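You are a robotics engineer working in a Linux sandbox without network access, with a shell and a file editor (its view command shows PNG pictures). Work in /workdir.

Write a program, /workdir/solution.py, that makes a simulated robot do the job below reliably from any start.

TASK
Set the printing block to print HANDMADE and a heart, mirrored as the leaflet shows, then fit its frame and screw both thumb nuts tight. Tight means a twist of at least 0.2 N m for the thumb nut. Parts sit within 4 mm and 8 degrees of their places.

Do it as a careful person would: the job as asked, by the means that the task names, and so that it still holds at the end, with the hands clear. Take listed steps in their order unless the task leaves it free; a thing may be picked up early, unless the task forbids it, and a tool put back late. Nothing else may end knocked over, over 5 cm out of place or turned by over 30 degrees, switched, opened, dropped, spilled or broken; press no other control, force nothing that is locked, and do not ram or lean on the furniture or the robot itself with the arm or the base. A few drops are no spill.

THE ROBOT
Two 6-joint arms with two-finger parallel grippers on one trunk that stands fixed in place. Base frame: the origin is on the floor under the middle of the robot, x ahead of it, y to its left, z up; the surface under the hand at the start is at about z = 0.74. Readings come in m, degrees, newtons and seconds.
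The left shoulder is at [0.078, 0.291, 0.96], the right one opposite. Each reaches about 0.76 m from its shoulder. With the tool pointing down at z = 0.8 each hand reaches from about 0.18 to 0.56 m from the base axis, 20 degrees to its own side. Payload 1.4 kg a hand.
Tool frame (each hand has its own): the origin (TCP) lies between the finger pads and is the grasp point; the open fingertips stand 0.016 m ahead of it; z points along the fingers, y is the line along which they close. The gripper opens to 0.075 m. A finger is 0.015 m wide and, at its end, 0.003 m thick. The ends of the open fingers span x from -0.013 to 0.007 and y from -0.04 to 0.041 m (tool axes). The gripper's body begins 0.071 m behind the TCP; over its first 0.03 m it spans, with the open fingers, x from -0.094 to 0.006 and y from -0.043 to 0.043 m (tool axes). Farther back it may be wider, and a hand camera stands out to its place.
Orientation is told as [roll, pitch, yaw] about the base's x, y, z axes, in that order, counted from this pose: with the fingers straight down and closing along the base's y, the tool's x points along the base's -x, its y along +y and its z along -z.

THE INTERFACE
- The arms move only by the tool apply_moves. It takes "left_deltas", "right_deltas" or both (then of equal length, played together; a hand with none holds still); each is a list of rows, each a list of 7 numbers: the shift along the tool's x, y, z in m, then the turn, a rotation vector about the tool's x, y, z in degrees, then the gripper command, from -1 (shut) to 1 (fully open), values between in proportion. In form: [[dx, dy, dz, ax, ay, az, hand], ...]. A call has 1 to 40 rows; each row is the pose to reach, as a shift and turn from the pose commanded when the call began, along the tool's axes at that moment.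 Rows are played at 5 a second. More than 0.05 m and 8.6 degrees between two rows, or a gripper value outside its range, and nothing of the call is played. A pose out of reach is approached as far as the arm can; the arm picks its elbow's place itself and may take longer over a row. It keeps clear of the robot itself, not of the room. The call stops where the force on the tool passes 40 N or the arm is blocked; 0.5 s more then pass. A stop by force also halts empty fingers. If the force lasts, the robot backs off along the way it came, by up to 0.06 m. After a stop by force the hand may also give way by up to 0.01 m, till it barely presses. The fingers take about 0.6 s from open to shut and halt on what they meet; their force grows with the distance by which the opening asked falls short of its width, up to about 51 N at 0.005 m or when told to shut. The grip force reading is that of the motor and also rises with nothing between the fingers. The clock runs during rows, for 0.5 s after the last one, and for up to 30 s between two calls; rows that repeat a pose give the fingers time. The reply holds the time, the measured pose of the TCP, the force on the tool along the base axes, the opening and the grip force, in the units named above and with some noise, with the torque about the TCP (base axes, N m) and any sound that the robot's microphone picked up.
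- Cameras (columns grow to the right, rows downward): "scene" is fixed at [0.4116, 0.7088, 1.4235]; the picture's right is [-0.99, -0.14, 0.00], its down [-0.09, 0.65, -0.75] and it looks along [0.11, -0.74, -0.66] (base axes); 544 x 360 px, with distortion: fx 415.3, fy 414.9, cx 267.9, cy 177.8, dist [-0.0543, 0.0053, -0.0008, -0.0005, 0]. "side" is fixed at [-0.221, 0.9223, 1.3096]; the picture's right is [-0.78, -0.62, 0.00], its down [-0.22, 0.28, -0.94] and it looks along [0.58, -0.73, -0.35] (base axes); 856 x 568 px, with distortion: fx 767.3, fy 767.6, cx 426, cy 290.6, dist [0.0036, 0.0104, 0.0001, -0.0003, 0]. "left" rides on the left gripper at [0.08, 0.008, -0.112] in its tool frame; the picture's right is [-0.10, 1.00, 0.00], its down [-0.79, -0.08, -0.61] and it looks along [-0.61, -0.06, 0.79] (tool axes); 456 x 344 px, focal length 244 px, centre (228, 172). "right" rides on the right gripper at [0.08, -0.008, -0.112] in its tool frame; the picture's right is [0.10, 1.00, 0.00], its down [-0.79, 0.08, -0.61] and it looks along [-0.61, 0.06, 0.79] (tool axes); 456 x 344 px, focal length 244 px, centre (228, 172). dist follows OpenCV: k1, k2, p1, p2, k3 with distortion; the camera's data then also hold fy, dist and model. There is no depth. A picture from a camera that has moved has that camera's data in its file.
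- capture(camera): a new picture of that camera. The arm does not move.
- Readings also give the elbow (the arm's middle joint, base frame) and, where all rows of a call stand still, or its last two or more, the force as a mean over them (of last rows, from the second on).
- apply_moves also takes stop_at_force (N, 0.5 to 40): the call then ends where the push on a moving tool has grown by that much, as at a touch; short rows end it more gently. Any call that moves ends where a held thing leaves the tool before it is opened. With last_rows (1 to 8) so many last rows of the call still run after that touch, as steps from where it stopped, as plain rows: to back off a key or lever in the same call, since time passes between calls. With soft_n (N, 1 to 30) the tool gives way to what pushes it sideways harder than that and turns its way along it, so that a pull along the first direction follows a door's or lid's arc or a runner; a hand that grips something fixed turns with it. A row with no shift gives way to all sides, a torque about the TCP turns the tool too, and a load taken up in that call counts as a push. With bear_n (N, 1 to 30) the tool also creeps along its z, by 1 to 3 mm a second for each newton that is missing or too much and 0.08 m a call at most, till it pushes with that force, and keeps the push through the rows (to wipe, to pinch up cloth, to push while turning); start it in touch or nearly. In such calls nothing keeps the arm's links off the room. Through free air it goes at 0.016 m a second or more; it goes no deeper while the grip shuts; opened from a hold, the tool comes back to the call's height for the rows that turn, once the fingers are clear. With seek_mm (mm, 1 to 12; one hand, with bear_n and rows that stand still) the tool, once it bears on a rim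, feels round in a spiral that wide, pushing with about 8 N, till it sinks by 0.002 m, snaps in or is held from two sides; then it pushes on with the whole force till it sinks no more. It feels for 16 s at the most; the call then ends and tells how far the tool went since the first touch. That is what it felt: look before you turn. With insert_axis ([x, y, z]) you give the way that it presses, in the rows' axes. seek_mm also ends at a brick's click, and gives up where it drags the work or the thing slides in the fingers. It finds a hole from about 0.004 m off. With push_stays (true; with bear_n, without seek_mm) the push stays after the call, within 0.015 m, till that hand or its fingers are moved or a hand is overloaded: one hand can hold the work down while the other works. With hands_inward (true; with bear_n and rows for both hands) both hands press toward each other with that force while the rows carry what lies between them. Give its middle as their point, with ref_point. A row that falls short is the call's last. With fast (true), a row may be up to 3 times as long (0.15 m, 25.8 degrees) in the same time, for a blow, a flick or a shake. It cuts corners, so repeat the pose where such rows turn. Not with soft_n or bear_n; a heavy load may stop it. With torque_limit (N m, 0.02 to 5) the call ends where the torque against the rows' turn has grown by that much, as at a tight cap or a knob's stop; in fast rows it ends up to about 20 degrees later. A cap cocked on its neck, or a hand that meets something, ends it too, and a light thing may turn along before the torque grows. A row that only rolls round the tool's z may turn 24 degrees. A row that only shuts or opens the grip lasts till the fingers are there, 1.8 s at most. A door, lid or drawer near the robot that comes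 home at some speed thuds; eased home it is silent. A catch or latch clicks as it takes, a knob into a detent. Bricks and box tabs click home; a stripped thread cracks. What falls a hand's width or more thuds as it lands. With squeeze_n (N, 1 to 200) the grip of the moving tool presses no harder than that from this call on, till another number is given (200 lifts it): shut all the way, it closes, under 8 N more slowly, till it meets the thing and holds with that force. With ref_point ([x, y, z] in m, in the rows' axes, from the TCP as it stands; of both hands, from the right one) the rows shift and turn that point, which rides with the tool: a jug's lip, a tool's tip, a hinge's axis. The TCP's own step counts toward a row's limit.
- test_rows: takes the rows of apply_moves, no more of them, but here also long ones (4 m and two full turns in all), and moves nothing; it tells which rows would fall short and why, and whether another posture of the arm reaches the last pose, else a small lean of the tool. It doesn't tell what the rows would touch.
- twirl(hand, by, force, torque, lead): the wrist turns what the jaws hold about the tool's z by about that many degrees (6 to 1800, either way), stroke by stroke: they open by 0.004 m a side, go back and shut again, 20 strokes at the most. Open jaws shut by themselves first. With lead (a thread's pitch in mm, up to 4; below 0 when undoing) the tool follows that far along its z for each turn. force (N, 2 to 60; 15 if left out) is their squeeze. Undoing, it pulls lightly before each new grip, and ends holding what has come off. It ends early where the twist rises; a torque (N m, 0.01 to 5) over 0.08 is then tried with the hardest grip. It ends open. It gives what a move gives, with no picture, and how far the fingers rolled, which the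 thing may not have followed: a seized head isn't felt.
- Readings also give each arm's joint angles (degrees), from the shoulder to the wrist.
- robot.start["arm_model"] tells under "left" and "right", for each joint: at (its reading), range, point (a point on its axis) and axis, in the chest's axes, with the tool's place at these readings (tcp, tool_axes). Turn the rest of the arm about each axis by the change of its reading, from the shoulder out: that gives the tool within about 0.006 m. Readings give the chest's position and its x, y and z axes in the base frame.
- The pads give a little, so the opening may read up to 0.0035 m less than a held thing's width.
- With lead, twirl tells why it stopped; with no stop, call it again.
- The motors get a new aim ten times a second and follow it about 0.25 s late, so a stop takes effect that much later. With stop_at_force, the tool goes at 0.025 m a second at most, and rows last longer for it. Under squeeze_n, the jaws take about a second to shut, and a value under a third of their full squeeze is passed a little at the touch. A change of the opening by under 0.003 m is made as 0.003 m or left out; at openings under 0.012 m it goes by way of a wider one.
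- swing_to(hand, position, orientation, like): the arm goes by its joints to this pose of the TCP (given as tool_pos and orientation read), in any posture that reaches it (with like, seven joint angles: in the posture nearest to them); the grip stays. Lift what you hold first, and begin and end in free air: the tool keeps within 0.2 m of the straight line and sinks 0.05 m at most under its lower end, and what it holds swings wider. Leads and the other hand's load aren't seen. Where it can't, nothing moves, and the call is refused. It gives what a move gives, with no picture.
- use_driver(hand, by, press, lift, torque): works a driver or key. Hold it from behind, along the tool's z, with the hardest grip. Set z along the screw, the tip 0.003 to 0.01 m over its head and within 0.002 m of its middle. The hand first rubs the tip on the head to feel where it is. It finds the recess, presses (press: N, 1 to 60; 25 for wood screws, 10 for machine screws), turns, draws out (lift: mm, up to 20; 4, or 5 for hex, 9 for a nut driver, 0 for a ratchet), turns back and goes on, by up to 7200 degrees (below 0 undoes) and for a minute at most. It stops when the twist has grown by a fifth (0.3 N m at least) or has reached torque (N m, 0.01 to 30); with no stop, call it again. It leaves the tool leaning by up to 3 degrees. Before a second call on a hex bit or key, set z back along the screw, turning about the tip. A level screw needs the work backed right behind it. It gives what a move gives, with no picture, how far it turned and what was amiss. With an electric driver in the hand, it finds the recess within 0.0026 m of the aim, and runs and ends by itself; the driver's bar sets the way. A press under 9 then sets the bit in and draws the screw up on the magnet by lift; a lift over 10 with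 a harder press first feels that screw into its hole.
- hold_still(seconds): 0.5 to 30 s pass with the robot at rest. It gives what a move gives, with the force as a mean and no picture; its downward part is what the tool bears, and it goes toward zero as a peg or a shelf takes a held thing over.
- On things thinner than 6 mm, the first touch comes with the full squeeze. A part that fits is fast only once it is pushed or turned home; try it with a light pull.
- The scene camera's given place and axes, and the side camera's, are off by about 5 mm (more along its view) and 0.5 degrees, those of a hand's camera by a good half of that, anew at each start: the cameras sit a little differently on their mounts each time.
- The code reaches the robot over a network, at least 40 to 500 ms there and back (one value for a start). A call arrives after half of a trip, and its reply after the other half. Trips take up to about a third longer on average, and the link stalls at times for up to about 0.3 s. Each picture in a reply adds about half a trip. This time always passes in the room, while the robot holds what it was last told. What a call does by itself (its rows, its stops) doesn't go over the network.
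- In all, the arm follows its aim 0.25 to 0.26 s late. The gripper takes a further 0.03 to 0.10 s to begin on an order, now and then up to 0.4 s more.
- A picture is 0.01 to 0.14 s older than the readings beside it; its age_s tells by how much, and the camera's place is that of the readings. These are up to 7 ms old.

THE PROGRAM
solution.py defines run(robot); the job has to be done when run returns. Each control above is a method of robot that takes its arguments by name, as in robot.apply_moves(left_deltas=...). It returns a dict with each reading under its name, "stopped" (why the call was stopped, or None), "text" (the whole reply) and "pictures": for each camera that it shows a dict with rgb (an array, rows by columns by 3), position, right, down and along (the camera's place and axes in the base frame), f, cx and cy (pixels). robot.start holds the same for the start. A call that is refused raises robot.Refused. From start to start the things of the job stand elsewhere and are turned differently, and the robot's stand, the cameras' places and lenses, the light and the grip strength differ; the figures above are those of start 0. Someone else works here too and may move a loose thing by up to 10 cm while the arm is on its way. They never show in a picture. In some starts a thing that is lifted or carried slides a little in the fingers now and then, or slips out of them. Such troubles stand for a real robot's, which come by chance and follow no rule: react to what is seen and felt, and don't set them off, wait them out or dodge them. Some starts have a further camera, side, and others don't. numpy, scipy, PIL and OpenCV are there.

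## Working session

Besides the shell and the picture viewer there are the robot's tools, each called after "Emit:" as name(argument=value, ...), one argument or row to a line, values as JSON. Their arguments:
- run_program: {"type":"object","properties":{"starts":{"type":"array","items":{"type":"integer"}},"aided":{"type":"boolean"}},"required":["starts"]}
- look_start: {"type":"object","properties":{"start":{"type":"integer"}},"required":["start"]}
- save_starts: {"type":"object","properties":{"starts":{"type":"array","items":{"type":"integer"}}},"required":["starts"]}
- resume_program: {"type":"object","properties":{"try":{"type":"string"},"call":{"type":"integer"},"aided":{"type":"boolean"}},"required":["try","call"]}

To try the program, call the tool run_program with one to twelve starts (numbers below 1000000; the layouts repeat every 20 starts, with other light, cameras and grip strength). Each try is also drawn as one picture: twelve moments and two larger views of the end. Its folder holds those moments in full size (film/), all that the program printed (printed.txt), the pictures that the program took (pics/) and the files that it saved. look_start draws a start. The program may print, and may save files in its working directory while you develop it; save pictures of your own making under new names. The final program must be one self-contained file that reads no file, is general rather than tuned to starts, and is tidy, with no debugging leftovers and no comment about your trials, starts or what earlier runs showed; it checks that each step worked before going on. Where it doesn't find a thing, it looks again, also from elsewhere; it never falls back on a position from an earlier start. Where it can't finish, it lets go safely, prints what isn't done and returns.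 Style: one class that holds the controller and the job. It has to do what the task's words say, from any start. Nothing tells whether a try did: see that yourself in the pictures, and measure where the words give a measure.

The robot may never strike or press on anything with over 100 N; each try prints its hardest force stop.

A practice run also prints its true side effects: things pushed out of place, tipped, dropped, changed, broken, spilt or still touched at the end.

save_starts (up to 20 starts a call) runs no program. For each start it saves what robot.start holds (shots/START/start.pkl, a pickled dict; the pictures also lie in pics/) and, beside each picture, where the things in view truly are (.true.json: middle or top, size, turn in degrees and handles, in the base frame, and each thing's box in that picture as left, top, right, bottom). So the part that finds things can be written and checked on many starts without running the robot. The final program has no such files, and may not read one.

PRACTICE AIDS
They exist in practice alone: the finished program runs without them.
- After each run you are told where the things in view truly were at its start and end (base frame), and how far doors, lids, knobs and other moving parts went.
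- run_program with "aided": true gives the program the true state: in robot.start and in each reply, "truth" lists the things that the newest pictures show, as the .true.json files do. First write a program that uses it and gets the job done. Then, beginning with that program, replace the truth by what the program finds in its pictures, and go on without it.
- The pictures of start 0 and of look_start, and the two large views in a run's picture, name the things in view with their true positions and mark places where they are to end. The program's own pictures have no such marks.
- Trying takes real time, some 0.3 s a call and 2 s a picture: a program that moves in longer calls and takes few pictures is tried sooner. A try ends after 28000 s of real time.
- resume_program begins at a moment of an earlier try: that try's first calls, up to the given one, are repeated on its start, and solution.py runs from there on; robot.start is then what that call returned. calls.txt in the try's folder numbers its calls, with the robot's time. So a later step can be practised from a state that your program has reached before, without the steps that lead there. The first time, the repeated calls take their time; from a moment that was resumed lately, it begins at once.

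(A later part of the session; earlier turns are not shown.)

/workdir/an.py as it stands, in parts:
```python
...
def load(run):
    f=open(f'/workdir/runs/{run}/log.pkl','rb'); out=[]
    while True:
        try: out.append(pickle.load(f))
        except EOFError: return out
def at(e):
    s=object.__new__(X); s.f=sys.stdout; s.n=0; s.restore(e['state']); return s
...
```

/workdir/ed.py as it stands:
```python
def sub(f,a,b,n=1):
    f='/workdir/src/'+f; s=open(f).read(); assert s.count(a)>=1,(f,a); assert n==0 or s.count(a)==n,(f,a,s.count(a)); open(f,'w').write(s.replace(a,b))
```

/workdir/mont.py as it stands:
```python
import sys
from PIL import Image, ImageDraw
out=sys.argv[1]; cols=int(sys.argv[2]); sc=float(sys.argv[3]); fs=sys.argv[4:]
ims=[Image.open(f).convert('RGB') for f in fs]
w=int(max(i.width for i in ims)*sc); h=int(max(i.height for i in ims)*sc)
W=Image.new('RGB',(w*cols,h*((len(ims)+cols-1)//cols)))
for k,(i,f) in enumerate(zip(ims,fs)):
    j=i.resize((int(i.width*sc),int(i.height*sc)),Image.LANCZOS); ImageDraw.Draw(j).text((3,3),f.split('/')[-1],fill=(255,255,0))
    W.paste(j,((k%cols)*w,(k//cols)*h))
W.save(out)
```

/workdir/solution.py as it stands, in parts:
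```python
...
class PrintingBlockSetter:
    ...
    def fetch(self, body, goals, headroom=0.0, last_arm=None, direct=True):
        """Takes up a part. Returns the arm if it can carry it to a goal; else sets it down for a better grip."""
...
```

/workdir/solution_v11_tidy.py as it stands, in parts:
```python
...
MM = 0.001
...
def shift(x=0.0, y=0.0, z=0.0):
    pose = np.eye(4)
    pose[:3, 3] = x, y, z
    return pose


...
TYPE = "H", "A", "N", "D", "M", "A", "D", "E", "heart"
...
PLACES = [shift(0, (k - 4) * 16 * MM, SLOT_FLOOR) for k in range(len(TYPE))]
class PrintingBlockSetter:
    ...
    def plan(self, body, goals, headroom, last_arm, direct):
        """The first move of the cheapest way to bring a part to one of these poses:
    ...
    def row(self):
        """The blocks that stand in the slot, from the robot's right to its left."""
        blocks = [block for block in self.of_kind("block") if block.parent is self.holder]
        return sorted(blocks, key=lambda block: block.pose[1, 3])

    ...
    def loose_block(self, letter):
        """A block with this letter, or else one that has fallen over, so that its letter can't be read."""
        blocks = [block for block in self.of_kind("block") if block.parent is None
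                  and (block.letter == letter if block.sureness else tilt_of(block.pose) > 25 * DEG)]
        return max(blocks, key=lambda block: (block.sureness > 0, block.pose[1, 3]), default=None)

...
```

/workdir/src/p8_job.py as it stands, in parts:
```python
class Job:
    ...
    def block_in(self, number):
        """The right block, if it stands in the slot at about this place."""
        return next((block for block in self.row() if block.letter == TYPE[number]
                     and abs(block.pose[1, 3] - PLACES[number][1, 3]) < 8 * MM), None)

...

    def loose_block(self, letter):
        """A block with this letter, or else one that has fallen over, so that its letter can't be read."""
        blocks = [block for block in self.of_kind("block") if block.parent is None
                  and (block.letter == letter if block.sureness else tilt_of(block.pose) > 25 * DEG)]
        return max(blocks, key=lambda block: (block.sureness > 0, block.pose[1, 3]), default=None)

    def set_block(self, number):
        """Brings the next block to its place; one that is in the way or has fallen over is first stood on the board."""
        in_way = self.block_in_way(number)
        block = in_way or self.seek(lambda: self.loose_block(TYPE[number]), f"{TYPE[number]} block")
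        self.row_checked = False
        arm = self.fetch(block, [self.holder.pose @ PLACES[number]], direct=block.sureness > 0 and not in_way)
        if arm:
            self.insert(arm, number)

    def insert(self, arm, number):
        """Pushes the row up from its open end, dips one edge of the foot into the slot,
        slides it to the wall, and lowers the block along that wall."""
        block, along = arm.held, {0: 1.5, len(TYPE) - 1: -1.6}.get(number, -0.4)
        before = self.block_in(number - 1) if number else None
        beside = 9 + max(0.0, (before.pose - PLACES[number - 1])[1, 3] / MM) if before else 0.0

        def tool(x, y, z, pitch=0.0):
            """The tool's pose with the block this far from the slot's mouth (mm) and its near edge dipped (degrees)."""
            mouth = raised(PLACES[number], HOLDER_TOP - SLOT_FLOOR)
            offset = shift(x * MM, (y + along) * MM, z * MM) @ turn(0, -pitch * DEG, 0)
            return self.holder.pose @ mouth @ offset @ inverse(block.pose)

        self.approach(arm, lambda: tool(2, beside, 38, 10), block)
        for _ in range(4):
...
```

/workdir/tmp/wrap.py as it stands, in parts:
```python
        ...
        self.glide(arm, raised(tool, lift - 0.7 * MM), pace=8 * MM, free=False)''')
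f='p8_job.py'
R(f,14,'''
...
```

```bash
cd /workdir && ls runs | tail -15 && ls runs/056_start437 2>/dev/null && cat runs/056_start437/printed.txt && head -60 runs/056_start437/calls.txt && cat xd.py && cat an.py && cat build.py
```

```text
053_start117
054_start103
055_start1050
056_start424
056_start425
056_start426
056_start427
056_start428
056_start429
056_start430
056_start431
056_start437
056_start441
056_start443
056_start445
calls.txt
film
film.png
pics
printed.txt
solution.py
An attempt to set the A in place 2 failed: the block can't be gripped where it seems to lie.
An attempt to set the A in place 2 failed: the block can't be gripped where it seems to lie.
An attempt to set the A in place 2 failed: the block can't be gripped where it seems to lie.
An attempt to set the A in place 2 failed: the block can't be gripped where it seems to lie.
An attempt to set the A in place 2 failed: the block can't be gripped where it seems to lie.
An attempt to set the A in place 2 failed: the block can't be gripped where it seems to lie.
An attempt to set the A in place 2 failed: the block can't be gripped where it seems to lie.
An attempt to set the A in place 2 failed: the block can't be gripped where it seems to lie.
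An attempt to set the A in place 2 failed: the block can't be gripped where it seems to lie.
An attempt to set the A in place 2 failed: the block can't be gripped where it seems to lie.
An attempt to set the A in place 2 failed: the block can't be gripped where it seems to lie.
An attempt to set the A in place 2 failed: the block can't be gripped where it seems to lie.
Not done: set the A in place 2; set the N in place 3; set the D in place 4; set the M in place 5; set the A in place 6; set the D in place 7; set the E in place 8; set the heart in place 9; check the row; fit the frame; press the frame down; set the left nut on its stud; set the right nut on its stud; screw the left nut tight; screw the right nut tight; check the finished block.
1 3.6 s apply_moves
2 6.9 s apply_moves
3 7.0 s capture
4 11.2 s apply_moves
5 11.3 s capture
6 14.0 s apply_moves
7 14.2 s capture
8 19.4 s apply_moves
9 24.7 s apply_moves
10 24.8 s capture
11 29.3 s apply_moves
12 29.4 s capture
13 31.8 s apply_moves
14 31.9 s capture
15 39.1 s apply_moves
16 39.2 s capture
17 41.7 s apply_moves
18 43.5 s apply_moves
19 45.4 s apply_moves
20 49.4 s apply_moves
21 49.6 s capture
22 51.8 s apply_moves
23 51.9 s capture
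24 57.9 s apply_moves
25 59.9 s apply_moves
26 61.2 s apply_moves
27 63.1 s apply_moves
28 63.3 s capture
29 70.3 s apply_moves
30 75.8 s apply_moves
31 75.9 s capture
32 82.2 s apply_moves
33 87.8 s apply_moves
34 88.0 s capture
35 94.9 s apply_moves
36 100.3 s apply_moves
37 100.4 s capture
38 106.4 s apply_moves
39 112.0 s apply_moves
40 112.2 s capture
41 118.7 s apply_moves
42 118.9 s capture
43 125.0 s apply_moves
44 125.1 s capture
45 131.0 s apply_moves
46 131.2 s capture
47 134.2 s apply_moves
48 134.3 s capture
49 136.4 s apply_moves
50 136.6 s capture
51 141.5 s apply_moves
52 146.7 s apply_moves
53 146.9 s capture
54 149.6 s apply_moves
55 149.7 s capture
56 151.9 s apply_moves
57 152.1 s capture
58 158.4 s apply_moves
59 163.9 s apply_moves
60 164.0 s capture
# ---- dev wrapper: logs
import pickle, time, traceback, sys
T0=time.time()
SC=np.array([1e3,1e3,1e3,1/DEG,1/DEG,1/DEG])
class X(PrintingBlockSetter):
    def __init__(s,robot):
        s.f=open('trace.txt','w'); s.lf=open('log.pkl','wb'); s.n=0; s.npic=0; s.truth=None; super().__init__(robot)
    def snap(s):
        R=s.bodies+[a.hand for a in s.arms]+[s.scene_camera]+s.arms
        return [{k:(('ref',R.index(v)) if isinstance(v,Record) else v) for k,v in vars(r).items() if k not in('shape','tried')} for r in R]
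    def restore(s,state):
        R=[Record() for _ in state]
        for r,d in zip(R,state):
            vars(r).update({k:R[v[1]] if isinstance(v,tuple) and v[:1]==('ref',) else v for k,v in d.items()})
            if 'kind' in d: r.shape=SHAPES.get(r.kind); r.tried=[]
        s.bodies,s.scene_camera,s.arms=R[:-5],R[-3],R[-2:]; s.board,s.holder,s.frame=s.bodies[:3]
        for b in s.of_kind('block'):
            if b.parent is s.holder: b.shape=SHAPES['type']; b.covariance=None; b.pose=shift(0,b.pose[1,3],SLOT_FLOOR)
        for a in s.arms: a.hand.shape=hand_shape(max(0,round(a.opening/MM)))
    def say(s,*a): print(s.n,*a,file=s.f,flush=True)
    def take_readings(s,r):
        s.n+=1; super().take_readings(r)
    def send(s,arm,steps,**o):
        try: super().send(arm,steps,**o)
        finally: s.say('  move',arm.name[0],len(steps),'t%.0f'%s.reply['clock'],'miss',(step_to(s.true_pose(arm,arm.aim),arm.hand.pose)*SC).round(1),'open %.1f'%(arm.opening*1e3),'F',np.round(s.reply[arm.name+'_contact_force']),'Tz',s.reply[arm.name+'_ft_torque'][2],s.reply['stopped'] or '',[l for l in s.reply['text'].split('\n') if 'sound' in l or 'heard' in l] or '')
    def capture(s,name):
        r=s.robot.capture(camera=name); s.n+=1; s.npic+=1; s.pic=r['pictures'][name]; s.truth=r.get('truth'); return s.pic
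    def look(s,arm,search=False):
        t=time.process_time(); p=s.true_pose(arm,arm.joints); h=arm.held and arm.held.pose; v=super().look(arm,search)
        s.say('look',s.npic,arm.name[0],v.fitted,len(v.edges.good),v.edges.good.mean().round(2),'inn',(step_to(p,arm.hand.pose)*SC).round(1),'%.1fs'%(time.process_time()-t),
              ('held',arm.held.shown,round(arm.held.agreement,2),(step_to(h,arm.held.pose)*SC).round(1)) if arm.held else '',[(b.kind,b.letter,int(b.shown),round(float(b.agreement),2),b.lost) for b in s.bodies if b.lost or b.shown>3 and b.agreement<.6] or '')
        pickle.dump(dict(n=s.n,arm=arm.name,pic=s.pic,truth=s.truth,state=s.snap(),fitted=v.fitted),s.lf); s.lf.flush()
        return v
    def sight(s,arm,body,*more,search=False):
        try: super().sight(arm,body,*more,search=search)
        finally:
            if body.kind=='nut': s.say('NUT',s.rel(body),body.shown,round(body.agreement,2),s.tru(body),'holder',(step_to(np.eye(4),s.holder.pose)*SC).round(1)[[0,1,5]])
    def rel(s,b): return (step_to(np.eye(4),inverse(s.holder.pose)@s.place_of(b))*SC).round(1)
    def watch(s,helper,arm):
        body=arm.held; p=s.rel(body)
        try: super().watch(helper,arm)
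        finally: s.say('WATCH',p,'->',s.rel(body),body.shown,round(body.agreement,2),s.tru(body))
    def tru(s,b):
        T=s.truth or []; h=[t for t in T if 'holder' in t['name']]; c=[t for t in T if b.kind in t['name']]
        if not h or not c: return ''
        t=min(c,key=lambda t:np.linalg.norm(np.array(t['centre'][:2])-s.place_of(b)[:2,3]))
        return 'true',s.holder.pose[:3,:3].T@(np.array(t['centre'])-np.r_[h[0]['centre'][:2],BOARD_HEIGHT])*1e3,t['tilt'],t['yaw']
    def plan(s,body,goals,*a,**k):
        t=time.process_time(); r=super().plan(body,goals,*a,**k); s.say('AT',body.kind,s.rel(body),s.tru(body))
        if r is None: s.say('NO PLAN'); return r
        T=s.place_of(body)@r[1].pose
        s.say('PLAN',body.kind,body.letter,r[0].name,'psi %.0f slant %.0f tilt %.0f cost %.2f'%(yaw_of(T@DOWN)/DEG,tilt_of(T@DOWN)/DEG,np.arcsin(T[2,1])/DEG,r[1].cost),None if r[2] is None else (step_to(np.eye(4),inverse(s.holder.pose)@r[2])*SC).round(),'%.1fs'%(time.process_time()-t)); return r
    def attempt(s,name,*a):
        if s.bodies: pickle.dump(dict(n=s.n,state=s.snap(),step=True),s.lf)
        s.say('STEP',name,'t%.0f'%getattr(s,'reply',{'clock':0})['clock'],'wall %.0f'%(time.time()-T0)); return super().attempt(name,*a)
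    def press_end(s,arm):
        r=super().press_end(arm); s.say('PRESS',arm.name,round(r*1e3,1),s.tru(s.frame)); return r
    def twist(s,*a):
        r=super().twist(*a); s.say('TWIST',r); return r
    def report(s,step,t):
        s.say('TROUBLE',t); super().report(step,t)
        if not isinstance(t,Trouble): traceback.print_exc(file=sys.stdout)
    def read_row(s):
        r=super().read_row(); s.say('ROW',[(b.letter,round(b.pose[1,3]*1e3,1),round(b.agreement,2)) for b in sorted(s.of_kind('block'),key=lambda b:b.pose[1,3]) if b.parent is s.holder]); return r
def run(robot):
    np.set_printoptions(precision=2,suppress=True,linewidth=250,legacy='1.25')
    s=X(robot)
    try: s.run()
    finally:
        print('calls',s.n,'pics',s.npic,'cpu %.0f'%time.process_time())
        s.say('END',[(b.kind[0],b.letter,*(step_to(np.eye(4),inverse(s.holder.pose)@s.place_of(b))*SC).round(1)) for b in s.bodies])
"""an.py: helpers for reading a try's log"""
import sys,io,builtins
exec(open('/workdir/solution.py').read())
np.set_printoptions(precision=1,suppress=True,linewidth=220,legacy='1.25')
def load(run):
    f=open(f'/workdir/runs/{run}/log.pkl','rb'); out=[]
    while True:
        try: out.append(pickle.load(f))
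        except EOFError: return out
def at(e):
    s=object.__new__(X); s.f=sys.stdout; s.n=0; s.restore(e['state']); return s
def view_of(s,e):
    arm=s.arms[e['arm']=='right']; return s.make_view(e['pic'],arm.hand,arm.mount)
def overlay(s,e,sc=3):
    v=view_of(s,e); B=s.scene(); E=s.visible_edges(v,B); s.find_edges(v,E,3)
    im=cv2.resize(v.rgb.clip(0,255).astype(np.uint8)[...,::-1],None,fx=sc,fy=sc,interpolation=cv2.INTER_CUBIC)
    for m,a,f,r in zip(E.middle,E.along,E.found,E.offset):
        c=(255,0,0) if not f else (0,255,0) if abs(r)<0.8 else (0,0,255)
        cv2.line(im,tuple((((m-a*0.3+0.5)*sc-0.5)*16).round().astype(int)),tuple((((m+a*0.3+0.5)*sc-0.5)*16).round().astype(int)),c,1,cv2.LINE_AA,4)
    return im
def sheet(run,looks,box=(120,70,340,260),sc=3,cols=2,out='/workdir/tmp/o.png',raw=False):
    L=[e for e in load(run) if 'pic' in e]; ims=[]
    for k in looks:
        e=L[k-1]; im=cv2.resize(e['pic']['rgb'][...,::-1],None,fx=sc,fy=sc,interpolation=cv2.INTER_CUBIC) if raw else overlay(at(e),e,sc)
        im=im[box[1]*sc:box[3]*sc,box[0]*sc:box[2]*sc].copy(); cv2.putText(im,str(k),(4,18),0,0.6,(0,255,255),2); ims.append(im)
    while len(ims)%cols: ims.append(ims[0]*0)
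    cv2.imwrite(out,np.vstack([np.hstack(ims[i:i+cols]) for i in range(0,len(ims),cols)]))
"""build.py [extra files]: joins src/p*.py into solution.py (one class); extra files are appended as they are."""
import sys,glob,re
out=''; first=True
for f in sorted(glob.glob('/workdir/src/p*.py')):
    s=open(f).read()
    m=re.match(r'class \w+:\n',s)
    if m:
        s=s[m.end():]
        if first: s='class PrintingBlockSetter:\n    """Holds the map of the kit, the two arms and the job."""\n\n'+s; first=False
    out+=s
for f in sys.argv[1:]: out+='\n\n'+open(f).read()
open('/workdir/solution.py','w').write(out.rstrip()+'\n')
```

```bash
cd /workdir && cat src/p1_geom.py
```

```text
# Materials and how they look beside the board: log brightness, log(red / green), log(green / blue).
TABLE, BOARD, WALNUT, BEECH, PAD, METAL, BRASS, STEEL, FINGER, HOLE, CRADLE, NAVY, RED, GLEAM = range(14)
LOOKS = np.array([[0.55, 0.10, -0.09], [0.0, 0.0, 0.0], [-0.55, 0.45, 0.14], [-0.2, 0.32, 0.32], [0.5, 0.13, -0.02],
                  [0.55, 0.10, -0.09], [-0.15, 0.31, 0.68], [0.25, 0.12, -0.08], [-0.65, 0.11, -0.08],
                  [-1.3, 0.15, 0.1], [-0.85, 0.0, 0.0], [-0.8, 0.05, -0.45], [-0.2, 1.3, -0.1],
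                  [0.6, 0.09, 0.5]])
LOOK_WIDTHS = np.array([0.4, 0.06, 0.08])
MAIN_MATERIAL = {"board": BOARD, "holder": WALNUT, "frame": METAL, "block": BEECH, "nut": BRASS}
CRADLE_TOP, SLOT_FLOOR, HOLDER_TOP, FRAME_TOP = 12 * MM, 12 * MM, 24 * MM, 30 * MM
THREAD_TOP, STUD_TOP, PAD_TOP = 36 * MM, 39 * MM, 46 * MM
STUDS = np.array([[0, 110, 0], [0, -110, 0]]) * MM
ALSO_SHOWS = {BOARD: [CRADLE], CRADLE: [BOARD], PAD: [TABLE, NAVY, RED], METAL: [PAD], TABLE: [PAD, FINGER],
              BRASS: [GLEAM]}

# The raised type as seen from above with its top up: strokes in mm, to the right and up.
GLYPHS = {"H": [[(-4.1, -7), (-4.1, 7)], [(4.1, -7), (4.1, 7)], [(-4, 0), (4, 0)]],
          "A": [[(-4.8, -7), (0, 6.7), (4.8, -7)], [(-3, -2.4), (3, -2.4)]],
          "N": [[(-4, 6.7), (-4, -6.7), (4, 6.7), (4, -6.7)]],
          "D": [[(4, 6.2), (0, 6.2), (-3.3, 4), (-4.4, 0), (-3.3, -4), (0, -6.2), (4, -6.2), (4, 6.2)]],
          "M": [[(-5, -7), (-5, 6.7), (0, -2), (5, 6.7), (5, -7)]],
          "E": [[(-4.4, 6.2), (3.7, 6.2), (3.7, -6.2), (-4.4, -6.2)], [(3.7, 0), (-3, 0)]],
          "K": [[(4, 7), (4, -7)], [(-4, 6.3), (2, 0.5), (-4, -6.5)]],
          "L": [[(4, 7), (4, -6.2), (-4.4, -6.2)]],
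          "T": [[(-5.3, 6.2), (5.3, 6.2)], [(0, 6.2), (0, -7)]],
          "heart": [[(0, -5.2), (-5.2, 1.6), (-4.6, 4), (-2.6, 4.7), (0, 3.6),
                     (2.6, 4.7), (4.6, 4), (5.2, 1.6), (0, -5.2)]]}
SAME_UPSIDE_DOWN = "H", "N"


def shift(x=0.0, y=0.0, z=0.0):
    pose = np.eye(4)
    pose[:3, 3] = x, y, z
    return pose


def turn(x=0.0, y=0.0, z=0.0):
    pose = np.eye(4)
    pose[:3, :3] = cv2.Rodrigues(np.array([x, y, z], float))[0]
    return pose


def inverse(pose):
    result = np.eye(4)
    result[:3, :3] = pose[:3, :3].T
    result[:3, 3] = -pose[:3, :3].T @ pose[:3, 3]
    return result


def moved(pose, step):
    """The pose shifted, and turned about its own origin, by six numbers in the parent's axes."""
    result = turn(*step[3:]) @ pose
    result[:3, 3] = pose[:3, 3] + step[:3]
    return result


def step_to(pose, goal):
    """The six numbers that move one pose to another."""
    return np.r_[goal[:3, 3] - pose[:3, 3], Rotation.from_matrix(goal[:3, :3] @ pose[:3, :3].T).as_rotvec()]


def apply(pose, points):
    return np.asarray(points) @ pose[:3, :3].T + pose[:3, 3]


def raised(pose, height):
    return shift(0, 0, height) @ pose


def tilt_of(pose):
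    return np.arccos(np.clip(pose[..., 2, 2], -1, 1))


def eased(count):
    """So many shares of a way, up to 1, that begin and end gently."""
    shares = np.linspace(0, 1, count + 1)[1:]
    return shares * shares * (3 - 2 * shares)


def yaw_of(pose):
    return np.arctan2(pose[1, 0] - pose[0, 1], pose[0, 0] + pose[1, 1])


def spread(x, y, z, roll, pitch, yaw):
    """A covariance from spreads in mm and degrees."""
    return np.diag(np.square([x * MM, y * MM, z * MM, roll * DEG, pitch * DEG, yaw * DEG]) + 1e-12)


def grid(*axes):
    return np.stack(np.meshgrid(*axes), -1).reshape(-1, len(axes))


DOWN = turn(0, np.pi, 0)
BOARD_HEIGHT, BOARD_THICKNESS, FULL_OPENING = 0.748, 0.008, 0.075
LEAST_BEND, GIVE_PER_NEWTON = 19 * DEG, 0.19 * MM
FRICTION = np.array([0.06, 0.32, 0.12, 0.45, 0.55, 0.5]) * DEG
BACKLASH = np.array([0.125, 0.065, 0, 0, 0.025, 0.03]) * DEG
HAND_WEIGHT_AT = np.array([-0.04, 0, -0.11, 1])

# An arm's errors: joint offsets, joint flex per N m, its base, its camera's mount, and play that changes as it moves.
OFFSETS, FLEX, BASE, MOUNT, PLAY = (slice(k, k + 6) for k in range(0, 30, 6))
ERROR_SPREADS = np.r_[np.array([1, 1.5, 1.5, 2.5, 2, 2]) * DEG, np.array([0.1, 0.3, 0.5, 1.5, 2, 1]) * DEG,
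                      [8 * MM] * 3, [0.5 * DEG] * 3, [1 * MM] * 3, [0.3 * DEG] * 3, [0.9 * MM] * 3, [0.25 * DEG] * 3]
FADING = np.array([15, 15, 25, 30, 30, 60]) * DEG


class Trouble(Exception):
    """A step did not go as planned."""


class Record:
    """A bundle of named values."""

    def __init__(self, **values):
        self.__dict__.update(values)


def box(x0, x1, y0, y1, z0, z1):
    return grid([x0, x1], [y0, y1], [z0, z1]).astype(float)


def slab(half_x, half_y, z0, z1):
    return box(-half_x, half_x, -half_y, half_y, z0, z1)


def ring(x, y, radius, z, count=16):
    angles = np.arange(count) * 2 * np.pi / count
    return np.c_[x + radius * np.cos(angles), y + radius * np.sin(angles), np.full(count, z)]


def drum(x, y, radius, z0, z1):
    return np.vstack([ring(x, y, radius, z0), ring(x, y, radius, z1)])


def corners(half_x, half_y, z):
    return np.array([[-half_x, -half_y, z], [half_x, -half_y, z], [half_x, half_y, z], [-half_x, half_y, z]], float)


def loop(points):
    return list(zip(points, np.roll(points, -1, axis=0)))


def oblong(half_x, half_y, z):
    return loop(corners(half_x, half_y, z))


def circle(x, y, radius, z, count=16):
    return loop(ring(x, y, radius / np.cos(np.pi / count), z, count))


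def posts(half_x, half_y, z0, z1):
    return list(zip(corners(half_x, half_y, z0), corners(half_x, half_y, z1)))


def walls(outer_x, outer_y, inner_x, inner_y, z0, z1):
    return [box(-outer_x, -inner_x, -outer_y, outer_y, z0, z1), box(inner_x, outer_x, -outer_y, outer_y, z0, z1),
            box(-outer_x, outer_x, -outer_y, -inner_y, z0, z1), box(-outer_x, outer_x, inner_y, outer_y, z0, z1)]


def make_shape(solids, edges=(), piece=8.0):
    """A rigid shape from convex solids (corners in mm, material) and the edges that show on it."""
    parts, faces = [], {}
    for points, material in solids:
        planes = np.unique(ConvexHull(points * MM).equations.round(7), axis=0)
        flat = len(planes) == 6 and material not in (PAD, FINGER)
        keys = [(material, *plane.round(5)) if flat else material for plane in planes]
        parts.append(Record(planes=planes, material=material, corners=points * MM,
                            faces=np.array([faces.setdefault(key, len(faces)) for key in keys])))
    pieces = []
    for start, end in edges:
        cuts = np.linspace(start, end, max(1, round(np.linalg.norm(end - start) / piece)) + 1)
        pieces += zip(cuts[:-1], cuts[1:])
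    points = np.vstack([part.corners for part in parts])
    low, high = points.min(0), points.max(0)
    return Record(parts=parts, pieces=np.array(pieces).reshape(-1, 2, 3) * MM, corners=points,
                  middle=(low + high) / 2, radius=np.linalg.norm(high - low) / 2)


def make_shapes():
    """The parts of the kit (mm). A block that stands in the slot has the shape "type", which shows no edges."""
    board, holder, slot, frame, window = (148.8, 319.2), (29.85, 128), (12.6, 73), (21.85, 126), (9.8, 73.6)
    foot, shank, pad, ends = (12, 7.75), (8.9, 7.75), (8.6, 7.55), STUDS[:, 1] / MM
    block = [(slab(*foot, 0.6, 12), BEECH), (slab(10, 6, 0, 0.6), BEECH), (slab(*shank, 12, 31.7), BEECH),
             (slab(*pad, 31.7, 33.8), PAD), (slab(7, 5.5, 33.8, 36), PAD)]
    return {
        "board": make_shape([(slab(*board, -0.01, 0), BOARD)], oblong(*board, 0), 20),
        "cradle": make_shape([(box(-32, 32, y - 5, y + 5, 0, 11.9), CRADLE) for y in (-70, 70)]),
        "holder": make_shape(
            [(solid, WALNUT) for solid in walls(*holder, *slot, 0, 24) + [slab(*holder, 0, 11.8)]]
            + [(drum(0, y, 3, 24, 39), STEEL) for y in ends],
            oblong(*holder, 24) + oblong(*holder, 0) + posts(*holder, 0, 24)
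            + oblong(*slot, 24) + oblong(*slot, 11.8), 8.3),
        "block": make_shape(block, oblong(*foot, 0.6) + oblong(*foot, 12) + posts(*foot, 0.6, 12)
                            + posts(*shank, 12, 31.7) + oblong(*pad, 31.7) + oblong(*pad, 33.8), 5.7),
        "type": make_shape(block),
        "frame": make_shape(
            [(solid, METAL) for solid in walls(*frame, *window, 0, 5.6)]
            + [(drum(0, y, 3.6, 4.6, 5.61), HOLE) for y in ends],
            oblong(*frame, 5.6) + oblong(*frame, 0) + oblong(*window, 5.6)
            + [edge for y in ends for edge in circle(0, y, 3.6, 5.6, 8)], 8.3),
        "nut": make_shape(
            [(drum(0, 0, 12.5, 4, 11.8), BRASS), (drum(0, 0, 7, 0, 4), BRASS), (drum(0, 0, 3.4, -0.01, 11.81), HOLE)],
            circle(0, 0, 12.5, 11.8) + circle(0, 0, 12.5, 4))}


SHAPES = make_shapes()

# A finger in slices along the tool's z (mm): z, front x, back x, thickness at the front and at the back.
FINGER_SLICES = np.array([[16, 5.7, 1, 2.3, 2], [13, 6, -5.5, 2.6, 2], [8, 6, -10, 3.3, 2], [3, 6, -13, 4.0, 2],
                          [-9, 6, -24.5, 6.2, 3], [-20.5, 6, -35, 9.6, 5], [-49.6, 6, -62, 21.7, 16],
                          [-69, 6, -80, 25, 22]])
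HAND_BOXES = (-94, 8, -64, 64, -107, -57), (88, 108, -18, 18, -135, -112), (-85, 0, -45, 45, -220, -107)


@lru_cache(maxsize=None)
def hand_shape(opening_mm, outlined=False):
    """The fingers at this opening, the palm and the camera, in the tool frame."""
    solids = [(box(*sides), FINGER) for sides in HAND_BOXES]
    edges = []
    for side in (-1, 1):
        slices = [np.array([[front, 0, z], [front, thick, z], [back, thin, z], [back, 0, z]]) * [1, side, 1]
                  + [0, side * opening_mm / 2, 0] for z, front, back, thick, thin in FINGER_SLICES]
        solids += [(np.vstack(pair), FINGER) for pair in zip(slices[:-1], slices[1:])]
        edges += [(a[k], b[k]) for a, b in zip(slices[:5], slices[1:6]) for k in (1, 3)]
    return make_shape(solids, edges if outlined else (), 4.0)


@lru_cache(maxsize=None)
def glyph_image(letter):
    """The letter's ink over the pad, at 2 pixels a mm."""
    image = np.zeros((128, 112), np.float32)
    strokes = [np.round(np.array(stroke) * [8, -8] + [55.5, 63.5]).astype(np.int32) for stroke in GLYPHS[letter]]
    cv2.polylines(image, strokes, False, 1.0, 18)
    if letter == "heart":
        cv2.fillPoly(image, strokes, 1.0)
    return cv2.GaussianBlur(cv2.resize(image, (28, 32), interpolation=cv2.INTER_AREA), (0, 0), 1.0)


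@lru_cache(maxsize=None)
def skin(shape):
    """Points all over a shape, for telling how near it comes to others."""
    points = []
    for part in shape.parts:
        for start, end in combinations(part.corners, 2):
            points.append(np.linspace(start, end, int(np.linalg.norm(end - start) / (6 * MM)) + 2))
    points = np.vstack([shape.corners] + points)
    return points[np.unique((points / (3 * MM)).round(), axis=0, return_index=True)[1]]


def hand_pose(point, heading, lean, tilt=0.0, tool_point=(0, 0, 0)):
    """The tool's pose with its tool_point at this point (mm). Its heading, its lean about the line
    along which the fingers close, and its tilt about the y axis are in degrees."""
    return (shift(*np.multiply(point, MM)) @ turn(0, -tilt * DEG, 0) @ turn(0, 0, heading * DEG) @ DOWN
            @ turn(0, lean * DEG, 0) @ shift(*np.multiply(tool_point, -MM)))


def finger_margin(grip):
    """How far the fingers stay from the side of a block that faces the row set before it."""
    points = apply(grip, skin(hand_shape(18)))
    return points[points[:, 2] < 35 * MM, 1].min() + 7.8 * MM


def above_floor(grip, opening_mm, gap):
    """The grip, raised until the hand stays this far above the plane on which the part stands."""
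    return raised(grip, max(0, gap - apply(grip, hand_shape(opening_mm).corners)[:, 2].min()))


def make_grips():
    """The ways to hold each kind of part. An arm can put it in its place with those whose fitting cost is finite."""
    grips = {"block": [], "frame": [], "nut": []}

    def add(kind, pose, width, cost, fitting):
        grips[kind].append(Record(pose=pose, width=width * MM, cost=cost, fitting=np.broadcast_to(fitting, 2)))

    for heading, lean, back in product((0, 90, 180, -90), range(-130, 111, 15), (0, 6)):
        pose = hand_pose((0, 0, 28), heading, lean, 0, (-1.5, 0, 8 + back))
        add("block", pose, 18 if heading % 180 else 15.6, 0.1 + back / 20, np.inf)
    for heading, lean in (-90, -40), (-90, -25), (90, -25), (90, -10):
        pose = hand_pose((0, 0, 17.5), heading, lean, 0, FINGERTIP)
        add("block", shift(0, 3.5 * MM - finger_margin(pose)) @ pose, 18, 0.0, 0.3 * (heading > 0))
    for heading, lean, tilt, depth, aside in product((90, -90), (-40, -25, -5, 15), range(-16, 17, 2),
                                                     (0, 2, 3.5, 5, 7), (0, 20, 40)):
        low = abs(22 * np.sin(abs(tilt) * DEG) - 2.8) + depth
        point = low * np.sin(tilt * DEG), -aside * np.sign(heading), 2.8 - low * np.cos(tilt * DEG)
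        pose = hand_pose(point, heading, lean, tilt, FINGERTIP)
        if depth or abs(tilt) < 3:
            cost = abs(tilt) / 15 + (7 - depth) / 5 + aside / 50
            add("frame", pose if depth else above_floor(pose, 58, 1 * MM), 44, cost,
                np.where((heading == np.array([-90, 90])) & (lean < -20), (lean + 40) / 50, np.inf))
    for heading, lean in product(range(0, 360, 30), range(-135, 136, 15)):
        pose = hand_pose((0, 0, 6), heading, lean, 0, (0, 0, 13.5))
        fitting = 0.0 if lean in (0, -15, -30) else np.inf
        add("nut", above_floor(pose, 25, 2.5 * MM) if abs(lean) < 35 else pose, 24.5, 0.0, fitting)
    return grips


FINGERTIP, WEDGE = (5.5, 0, 16), np.array([0.37, 0, 0.93])
FINGER_ROOM, HOVER, TRAVEL_HEIGHT = 7 * MM, 35 * MM, 70 * MM
VIEW_LEANS, SLANTED = (20, 10, 0, -10, -20, -35), (-10, -20, -35)
APPROACHES = {"block": shift(0, 9 * MM, 22 * MM) @ turn(0, -15 * DEG, 0)}
GRIPS = make_grips()
SQUEEZE = {"block": 30, "frame": 45, "nut": 20}
SLIDES = {"block": spread(4, 0.5, 4, 1, 8, 1), "frame": spread(3, 0.5, 3, 0.5, 3, 0.5),
          "nut": spread(2.5, 0.5, 1.5, 0.5, 0.5, 0)}
UPRIGHT = (np.eye(4),)
RESTS = {"holder": UPRIGHT, "frame": UPRIGHT + (turn(0, 35 * DEG, 0), turn(0, 48 * DEG, 0)),
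         "block": UPRIGHT + (turn(90 * DEG, 0, 0), turn(0, 98 * DEG, 0)), "nut": UPRIGHT + (turn(90 * DEG, 0, 0),)}

# The type from the robot's right to its left, tops away from the robot, and the places in the holder.
TYPE = "H", "A", "N", "D", "M", "A", "D", "E", "heart"
BLOCK_WIDTH, NUT_WIDTH, THREAD_PITCH = 15.6 * MM, 24.5 * MM, 1 * MM
FRAME_LANE = 81 * MM
RUBBING = 8.5 * MM * np.array([[-1, 1], [1, -1], [-1, 1], [1, 1], [-1, -1], [1, 1], [-1.4, 0], [1.4, 0], [-1.4, 0]])
SURELY_TIGHT, WELL_TIGHT = 0.28, 0.36
PLACES = [shift(0, (k - 4) * 16 * MM, SLOT_FLOOR) for k in range(len(TYPE))]
```

```bash
cd /workdir && python3 build.py xd.py && ls runs | grep -E '^0(34|35|41)' && cat > t437.py <<'E'
exec(open('/workdir/an.py').read())
import glob,os
runs=[os.path.basename(p) for p in sorted(glob.glob('/workdir/runs/041*'))][:3]
for run in runs:
    L=[e for e in load(run) if e.get('step')]
    for want in (1,4,8):
        for e in L:
            s=at(e); s.f=open('/dev/null','w')
            if len(s.row())==want and not any(a.held for a in s.arms) and s.loose_block(TYPE[want]): break
        else: continue
        out=[]
        for off in (0,2,3,4,5,7):
            s=at(e); s.f=open('/dev/null','w')
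            s.row()[-1].pose=shift(0,off*MM)@PLACES[want-1]
            b=s.loose_block(TYPE[want])
            a=s.plan(b,[s.holder.pose@PLACES[want]],0,None,True)
            c=s.plan(b,[s.holder.pose@shift(0,off*MM)@PLACES[want]],0,None,True)
            out.append((off,a is not None,c is not None))
        print(run,want,out,flush=True)
E
python3 t437.py; cp solution_v11_tidy.py solution.py
```

```text
034_start100
034_start101
034_start102
034_start103
034_start104
034_start105
034_start106
034_start107
034_start108
034_start109
034_start110
034_start111
035_start100
035_start107
035_start108
035_start111
035_start112
035_start113
035_start114
035_start115
035_start116
035_start117
035_start118
035_start119
041_start1006
041_start1015
041_start1018
041_start1029
041_start1033
041_start1034
041_start1043
041_start1044
041_start1050
041_start1057
041_start1061
041_start119Traceback (most recent call last):
  File "/workdir/t437.py", line 16, in <module>
    a=s.plan(b,[s.holder.pose@PLACES[want]],0,None,True)
  File "<string>", line 1985, in plan
  File "<string>", line 1980, in tru
AttributeError: 'X' object has no attribute 'truth'
```

```bash
cd /workdir && python3 build.py xd.py && sed -i "s/s.f=sys.stdout; s.n=0;/s.f=sys.stdout; s.n=0; s.truth=None;/" an.py && python3 t437.py; cp solution_v11_tidy.py solution.py
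```

```text
041_start1006 1 [(0, True, True), (2, True, True), (3, True, True), (4, True, True), (5, True, True), (7, False, True)]
041_start1006 4 [(0, True, True), (2, True, True), (3, True, True), (4, True, True), (5, True, True), (7, False, True)]
041_start1006 8 [(0, True, True), (2, True, True), (3, True, True), (4, True, True), (5, False, True), (7, False, True)]
041_start1015 1 [(0, True, True), (2, True, True), (3, True, True), (4, True, True), (5, True, True), (7, False, True)]
041_start1015 4 [(0, True, True), (2, True, True), (3, True, True), (4, False, True), (5, False, True), (7, False, True)]
041_start1015 8 [(0, True, True), (2, True, True), (3, True, True), (4, True, True), (5, False, True), (7, False, True)]
041_start1018 1 [(0, True, True), (2, True, True), (3, True, True), (4, True, True), (5, True, True), (7, False, True)]
041_start1018 4 [(0, True, True), (2, True, True), (3, True, True), (4, True, True), (5, True, True), (7, False, True)]
041_start1018 8 [(0, True, True), (2, True, True), (3, True, True), (4, True, True), (5, False, True), (7, False, True)]
```

```bash
cd /workdir && python3 - <<'E'
from ed import sub
sub('p8_job.py','''    def loose_block(self, letter):''','''    def overhang(self, number):
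        """How far the block before this place reaches into it."""
        before = self.block_in(number - 1) if number else None
        return max(0.0, (before.pose - PLACES[number - 1])[1, 3]) if before else 0.0

    def loose_block(self, letter):''')
sub('p8_job.py','''        arm = self.fetch(block, [self.holder.pose @ PLACES[number]], direct=block.sureness > 0 and not in_way)
''','''        goal = self.holder.pose @ shift(0, self.overhang(number)) @ PLACES[number]
        arm = self.fetch(block, [goal], direct=block.sureness > 0 and not in_way)
''')
sub('p8_job.py','''        before = self.block_in(number - 1) if number else None
        beside = 9 + max(0.0, (before.pose - PLACES[number - 1])[1, 3] / MM) if before else 0.0
''','''        beside = 9 + self.overhang(number) / MM if number else 0.0
''')
E
diff src/p8_job.py src_v11/p8_job.py; python3 build.py xd.py && python3 -c "import ast;ast.parse(open('/workdir/solution.py').read())"
```

```text
93,97d92
<     def overhang(self, number):
<         """How far the block before this place reaches into it."""
<         before = self.block_in(number - 1) if number else None
<         return max(0.0, (before.pose - PLACES[number - 1])[1, 3]) if before else 0.0
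< 
109,110c104
<         goal = self.holder.pose @ shift(0, self.overhang(number)) @ PLACES[number]
<         arm = self.fetch(block, [goal], direct=block.sureness > 0 and not in_way)
---
>         arm = self.fetch(block, [self.holder.pose @ PLACES[number]], direct=block.sureness > 0 and not in_way)
118c112,113
<         beside = 9 + self.overhang(number) / MM if number else 0.0
---
>         before = self.block_in(number - 1) if number else None
>         beside = 9 + max(0.0, (before.pose - PLACES[number - 1])[1, 3] / MM) if before else 0.0
```

Emit:
run_program(
  starts=[437],
)

```text
start 437: the program ran to its end; ended at 1174 s after 509 calls; force stops 0; side effects: none; picture: runs/057_start437/film.png
truly, at the start (base frame, m): type holder middle [0.469, 0.061, 0.768], turned -87.0 degrees; letter h block middle [0.558, -0.119, 0.766], turned -81.0 degrees; letter a block middle [0.467, 0.307, 0.766], turned -85.0 degrees; letter n block middle [0.54, 0.25, 0.766], turned -90.0 degrees; letter d block middle [0.4, 0.243, 0.766], turned -83.0 degrees; letter m block middle [0.489, -0.123, 0.766], turned -91.0 degrees; letter a block middle [0.492, -0.183, 0.766], turned -84.0 degrees; letter d block middle [0.561, -0.179, 0.766], turned 90.0 degrees; letter e block middle [0.419, -0.126, 0.766], turned 96.0 degrees; heart block middle [0.47, 0.247, 0.766], turned 93.0 degrees; locking frame middle [0.604, 0.068, 0.763], turned -87.0 degrees; thumb nut middle [0.394, 0.102, 0.754], turned -87.0 degrees; thumb nut middle [0.399, 0.014, 0.754], turned -87.0 degrees; letter t block middle [0.397, 0.303, 0.766], turned -93.0 degrees; letter k block middle [0.422, -0.186, 0.766], turned -87.0 degrees; printing project board middle [0.514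, 0.064, 0.751], turned -87.0 degrees
truly, at the end (base frame, m): type holder middle [0.473, 0.06, 0.768], turned -89.0 degrees; letter h block middle [0.474, -0.004, 0.778], turned -88.0 degrees; letter a block middle [0.473, 0.012, 0.778], turned -88.0 degrees; letter n block middle [0.473, 0.028, 0.778], turned -88.0 degrees; letter d block middle [0.473, 0.044, 0.778], turned -89.0 degrees; letter m block middle [0.472, 0.06, 0.778], turned -89.0 degrees; letter a block middle [0.472, 0.075, 0.778], turned -89.0 degrees; letter d block middle [0.472, 0.091, 0.778], turned -89.0 degrees; letter e block middle [0.471, 0.107, 0.778], turned -89.0 degrees; heart block middle [0.471, 0.124, 0.778], turned -90.0 degrees; locking frame middle [0.473, 0.061, 0.775], turned -89.0 degrees; thumb nut middle [0.47, 0.17, 0.784], turned 153.0 degrees; thumb nut middle [0.475, -0.05, 0.784], turned -115.0 degrees; letter t block middle [0.397, 0.303, 0.766], turned -93.0 degrees; letter k block middle [0.422, -0.186, 0.766], turned -87.0 degrees; letter l block middle [0.537, 0.31, 0.766], turned -82.0 degrees
An attempt to set the M in place 5 failed: the fingers would catch the next block.
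The printing block is set. Twist on the nuts: 0.36 and 0.38 N m.
calls 509 pics 112 cpu 57
```

```bash
cd /workdir && grep -n -m1 -A48 "STEP set the H" runs/057_start437/trace.txt | cut -c1-220; grep -n "TROUBLE\|ROW" runs/057_start437/trace.txt | cut -c1-250
```

```text
17:14 STEP set the H in place 1 t32 wall 30
18-14 AT block [  79.8 -185.5   -0.     0.     0.     6.7] 
19-14 PLAN block H right psi 100 slant 25 tilt -0 cost 0.00 None 0.1s
20-15   move r 29 t39 miss [0.9 1.  0.2 0.1 0.  0.1] open 32.2 F [-10.  -2.   0.] Tz -0.03  
21-16 look 7 r True 272 0.88 inn [-0.5 -0.7  0.2  0.4 -0.2 -0.1] 0.4s  
22-17   move r 6 t42 miss [-0.1 -0.2  0.8 -0.1  0.   0. ] open 32.2 F [-2. -1.  1.] Tz 0.05  
23-18   move r 2 t43 miss [-0.2 -0.4 -2.1 -0.2 -0.1 -0.1] open 17.4 F [9. 2. 3.] Tz 0.02  
24-19   move r 6 t45 miss [ 0.5 -0.6 -0.4 -0.3 -0.1 -0.1] open 17.4 F [ 0. -0. -2.] Tz 0.06  
25-20   move r 17 t49 miss [-1.3 -0.4 -0.4 -0.1  0.1  0.1] open 17.4 F [-3. -3.  1.] Tz 0.08  
26-21 look 8 r True 252 0.91 inn [ 1.9 -0.7 -2.1 -0.3  0.1  0.1] 0.3s ('held', 17, 0.71, array([-1. ,  0.1, -0.7, -0.1,  0.7, -0. ])) [('nut', None, 18, 0.57, False)]
27-22   move r 5 t52 miss [-0.7 -0.9  0.4  0.   0.4  0. ] open 17.4 F [ 7.  4. -2.] Tz 0.01  
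28-23 look 9 r True 262 0.93 inn [ 0.4 -0.4 -1.   0.1  0.   0. ] 0.1s ('held', 17, 0.71, array([-0. , -0.1, -0.2,  0.1, -0.2,  0. ])) 
29-24   move r 27 t58 miss [ 2.3  2.2  1.   0.6 -0.8  0. ] open 17.4 F [-7. -4.  0.] Tz -0.05  
30-25   move r 7 t60 miss [-0.1  2.1  1.6  0.5 -0.1 -0. ] open 17.4 F [-8. -4.  0.] Tz -0.1  
31-26   move r 2 t61 miss [-0.2  2.1  1.1  0.5 -0.1 -0. ] open 31.4 F [-6. -3.  1.] Tz -0.03  
32-27   move r 6 t63 miss [ 0.1  1.9  0.8  0.4 -0.1  0. ] open 31.4 F [-0.  0. -3.] Tz -0.07  
33-28 look 10 r True 242 0.9 inn [ 0.2  0.1 -0.8 -0.1  0.  -0.1] 0.3s  
34-28 STEP set the A in place 2 t63 wall 67
35-28 AT block [ 10.4 249.9   0.    0.    0.    0.4] 
36-28 PLAN block A left psi -86 slant 25 tilt 0 cost 0.00 None 0.1s
37-29   move r 29 t70 miss [ 0.4 -0.7  0.4  0.   0.   0.1] open 31.4 F [ 2. -1. -0.] Tz 0.07  
38-30   move l 26 t76 miss [ 0.6 -0.4 -0.4 -0.1 -0.5  0.1] open 32.2 F [-4. -1.  2.] Tz 0.06  
39-31 look 11 l True 291 0.86 inn [-0.1 -0.3 -0.7  0.1 -0.3 -0. ] 0.7s  [('block', 'D', 26, 0.59, False)]
40-32   move l 6 t79 miss [-0.2  0.3  0.1 -0.2 -0.  -0.1] open 32.2 F [-1.  1.  2.] Tz -0.02  
41-33   move l 2 t80 miss [ 1.4 -0.4 -0.3 -0.2  0.1  0.1] open 17.1 F [-6. -1.  2.] Tz -0.01  
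42-34   move l 6 t82 miss [-0.2 -1.2  0.9 -0.1 -0.1  0.1] open 17.1 F [ 6.  1. -2.] Tz -0.04  
43-35   move l 20 t87 miss [ 0.3  0.4 -1.5  0.3  0.1 -0. ] open 17.1 F [-5.  2.  1.] Tz -0.09  
44-36 look 12 l True 199 0.93 inn [ 1.3 -1.  -0.4  0.3 -0.5  0. ] 0.9s ('held', 12, 1.0, array([-1.3,  0. , -0.8, -0.1,  0.7, -0.2])) 
45-37   move l 5 t90 miss [-1.1  0.9 -0.8  0.3  0.3 -0.1] open 17.1 F [ 4. -3. -2.] Tz 0.0  
46-38 look 13 l True 188 0.94 inn [ 0.5  0.2  0.2 -0.1 -0.1  0.1] 0.1s ('held', 9, 1.0, array([ 0. ,  0. , -0. , -0.1,  0.1,  0. ])) 
47-39   move l 30 t96 miss [ 2.7 -0.8 -0.1 -0.3 -1.   0. ] open 17.1 F [-6.  4.  2.] Tz 0.06  
48-40   move l 7 t99 miss [ 0.2 -1.   0.4 -0.5 -0.1 -0.2] open 17.1 F [-8.  3.  4.] Tz 0.06  
49-41   move l 2 t101 miss [ 0.4 -1.5  1.3 -0.5 -0.2 -0.3] open 31.1 F [-0. -0.  0.] Tz -0.03  
50-42   move l 6 t102 miss [-0.7 -0.8 -0.5 -0.4  0.2 -0.3] open 31.1 F [-0. -0. -4.] Tz 0.02  
51-43 look 14 l True 158 0.93 inn [ 0.3  0.4 -0.9  0.2 -0.   0.1] 0.1s  
52-43 STEP set the N in place 3 t102 wall 113
53-43 AT block [ 80.7 184.8   0.    0.    0.   -3.5] 
54-43 PLAN block N left psi -90 slant 25 tilt 0 cost 0.00 None 0.1s
55-44   move l 17 t107 miss [-1.1  0.9  0.8  0.  -0.   0.1] open 31.1 F [-9. -0. -1.] Tz 0.02  
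56-45 look 15 l True 211 0.87 inn [ 0.9  0.8 -0.2 -0.  -0.2  0.1] 0.4s  [('nut', None, 12, 0.58, False)]
57-46   move l 6 t109 miss [ 0.3 -0.8 -0.3 -0.  -0.4  0.2] open 31.1 F [-1.  1.  3.] Tz -0.03  
58-47   move l 2 t111 miss [ 0.5 -1.1 -1.1  0.  -0.1  0.3] open 17.1 F [-8.  1.  1.] Tz -0.02  
59-48   move l 6 t113 miss [-0.4 -0.3 -0.7 -0.   0.4  0.2] open 17.1 F [ 6. -0. -3.] Tz -0.01  
60-49   move l 17 t117 miss [-1.3  1.3 -0.3  0.3 -0.  -0. ] open 17.1 F [-4.  2.  1.] Tz -0.08  
61-50 look 16 l True 206 0.92 inn [-0.6 -1.1 -0.   0.1  0.  -0.2] 0.1s ('held', 14, 1.0, array([ 0.1, -0. , -0.4, -0.1,  0.4, -0.1])) 
62-51   move l 5 t119 miss [-0.   1.   1.   0.2 -0.1 -0.2] open 17.1 F [1. 1. 2.] Tz 0.03  
63-52 look 17 l True 201 0.93 inn [ 0.6  0.7  0.6 -0.1 -0.1  0.1] 0.1s ('held', 13, 1.0, array([ 0.2, -0. , -0.2, -0.1,  0.1,  0.1])) 
64-53   move l 30 t126 miss [ 2.7 -1.  -0.2 -0.3 -1.   0. ] open 17.1 F [-6.  2.  0.] Tz 0.08  
65-54   move l 8 t128 miss [ 0.4 -1.1  0.5 -0.2  0.1  0.1] open 17.1 F [-8.  3.  3.] Tz 0.07  
97:79 TROUBLE the fingers would catch the next block
234:193 ROW [('H', -64.3, 0.92), ('A', -48.9, 0.91), ('N', -32.8, 0.93), ('D', -17.2, 0.93), ('M', -1.1, 0.89), ('A', 14.3, 0.91), ('D', 30.4, 0.94), ('E', 46.0, 0.93), ('heart', 63.1, 0.95)]
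580:508 ROW [('H', -63.8, 0.92), ('A', -48.4, 0.91), ('N', -32.3, 0.93), ('D', -16.2, 0.92), ('M', -0.6, 0.92), ('A', 15.3, 0.91), ('D', 30.9, 0.94), ('E', 46.5, 0.93), ('heart', 63.1, 0.97)]
```

```bash
cd /workdir && cat > t1.py <<'E'
exec(open('/workdir/an.py').read())
L=[e for e in load(sys.argv[1]) if 'pic' in e]
for k,e in enumerate(L[:int(sys.argv[2])],1):
    s=at(e)
    if s.row(): print(k,e['n'],[(b.letter,round(b.pose[1,3]*1e3,1)) for b in s.row()])
E
python3 t1.py 057_start437 26; diff <(head -30 runs/057_start437/calls.txt) <(head -30 runs/056_start437/calls.txt); python3 mont.py tmp/o.png 2 1.5 runs/056_start437/pics/*right.png 2>&1 | head -3; ls runs/056_start437/pics | head -40; ls runs/057_start437/pics | head -30
```

```text
10 28 [('H', -60.7)]
11 31 [('H', -60.7)]
12 36 [('H', -60.7)]
13 38 [('H', -60.7)]
14 43 [('H', -64.3), ('A', -48.2)]
15 45 [('H', -64.3), ('A', -48.2)]
16 50 [('H', -64.3), ('A', -48.2)]
17 52 [('H', -64.3), ('A', -48.2)]
18 57 [('H', -64.3), ('A', -48.7), ('N', -32.6)]
19 59 [('H', -64.3), ('A', -48.7), ('N', -32.6)]
20 64 [('H', -64.3), ('A', -48.7), ('N', -32.6)]
21 66 [('H', -64.3), ('A', -48.7), ('N', -32.6)]
22 71 [('H', -64.8), ('A', -48.7), ('N', -33.3), ('D', -17.2)]
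23 74 [('H', -64.8), ('A', -48.9), ('N', -33.3), ('D', -17.2)]
24 79 [('H', -64.8), ('A', -48.9), ('N', -32.8), ('D', -17.2)]
25 82 [('H', -64.8), ('A', -48.9), ('N', -33.3), ('D', -17.2)]
26 86 [('H', -64.8), ('A', -48.9), ('N', -33.3), ('D', -17.2)]
1,5c1,5
< 1 3.5 s apply_moves
< 2 6.8 s apply_moves
< 3 6.9 s capture
< 4 11.1 s apply_moves
< 5 11.2 s capture
---
> 1 3.6 s apply_moves
> 2 6.9 s apply_moves
> 3 7.0 s capture
> 4 11.2 s apply_moves
> 5 11.3 s capture
7,19c7,19
< 7 14.1 s capture
< 8 19.3 s apply_moves
< 9 24.5 s apply_moves
< 10 24.6 s capture
< 11 28.9 s apply_moves
< 12 29.0 s capture
< 13 31.9 s apply_moves
< 14 32.0 s capture
< 15 39.2 s apply_moves
< 16 39.3 s capture
< 17 41.6 s apply_moves
< 18 43.4 s apply_moves
< 19 45.3 s apply_moves
---
> 7 14.2 s capture
> 8 19.4 s apply_moves
> 9 24.7 s apply_moves
> 10 24.8 s capture
> 11 29.3 s apply_moves
> 12 29.4 s capture
> 13 31.8 s apply_moves
> 14 31.9 s capture
> 15 39.1 s apply_moves
> 16 39.2 s capture
> 17 41.7 s apply_moves
> 18 43.5 s apply_moves
> 19 45.4 s apply_moves
21,23c21,23
< 21 49.5 s capture
< 22 51.5 s apply_moves
< 23 51.7 s capture
---
> 21 49.6 s capture
> 22 51.8 s apply_moves
> 23 51.9 s capture
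26,30c26,30
< 26 61.1 s apply_moves
< 27 63.0 s apply_moves
< 28 63.1 s capture
< 29 70.0 s apply_moves
< 30 75.9 s apply_moves
---
> 26 61.2 s apply_moves
> 27 63.1 s apply_moves
> 28 63.3 s capture
> 29 70.3 s apply_moves
> 30 75.8 s apply_moves
000_left.json
000_left.png
000_right.json
000_right.png
000_scene.json
000_scene.png
000_side.json
000_side.png
004_left.json
004_left.png
006_left.json
006_left.png
009_left.json
009_left.png
014_right.json
014_right.png
016_right.json
016_right.png
019_right.json
019_right.png
022_right.json
022_right.png
028_right.json
028_right.png
031_right.json
031_right.png
038_right.json
038_right.png
043_left.json
043_left.png
048_right.json
048_right.png
053_left.json
053_left.png
058_right.json
058_right.png
061_scene.json
061_scene.png
063_left.json
063_left.png
000_left.json
000_left.png
000_right.json
000_right.png
000_scene.json
000_scene.png
000_side.json
000_side.png
004_left.json
004_left.png
006_left.json
006_left.png
009_left.json
009_left.png
014_right.json
014_right.png
016_right.json
016_right.png
019_right.json
019_right.png
022_right.json
022_right.png
028_right.json
028_right.png
031_right.json
031_right.png
038_right.json
038_right.png
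043_left.json
043_left.png
```

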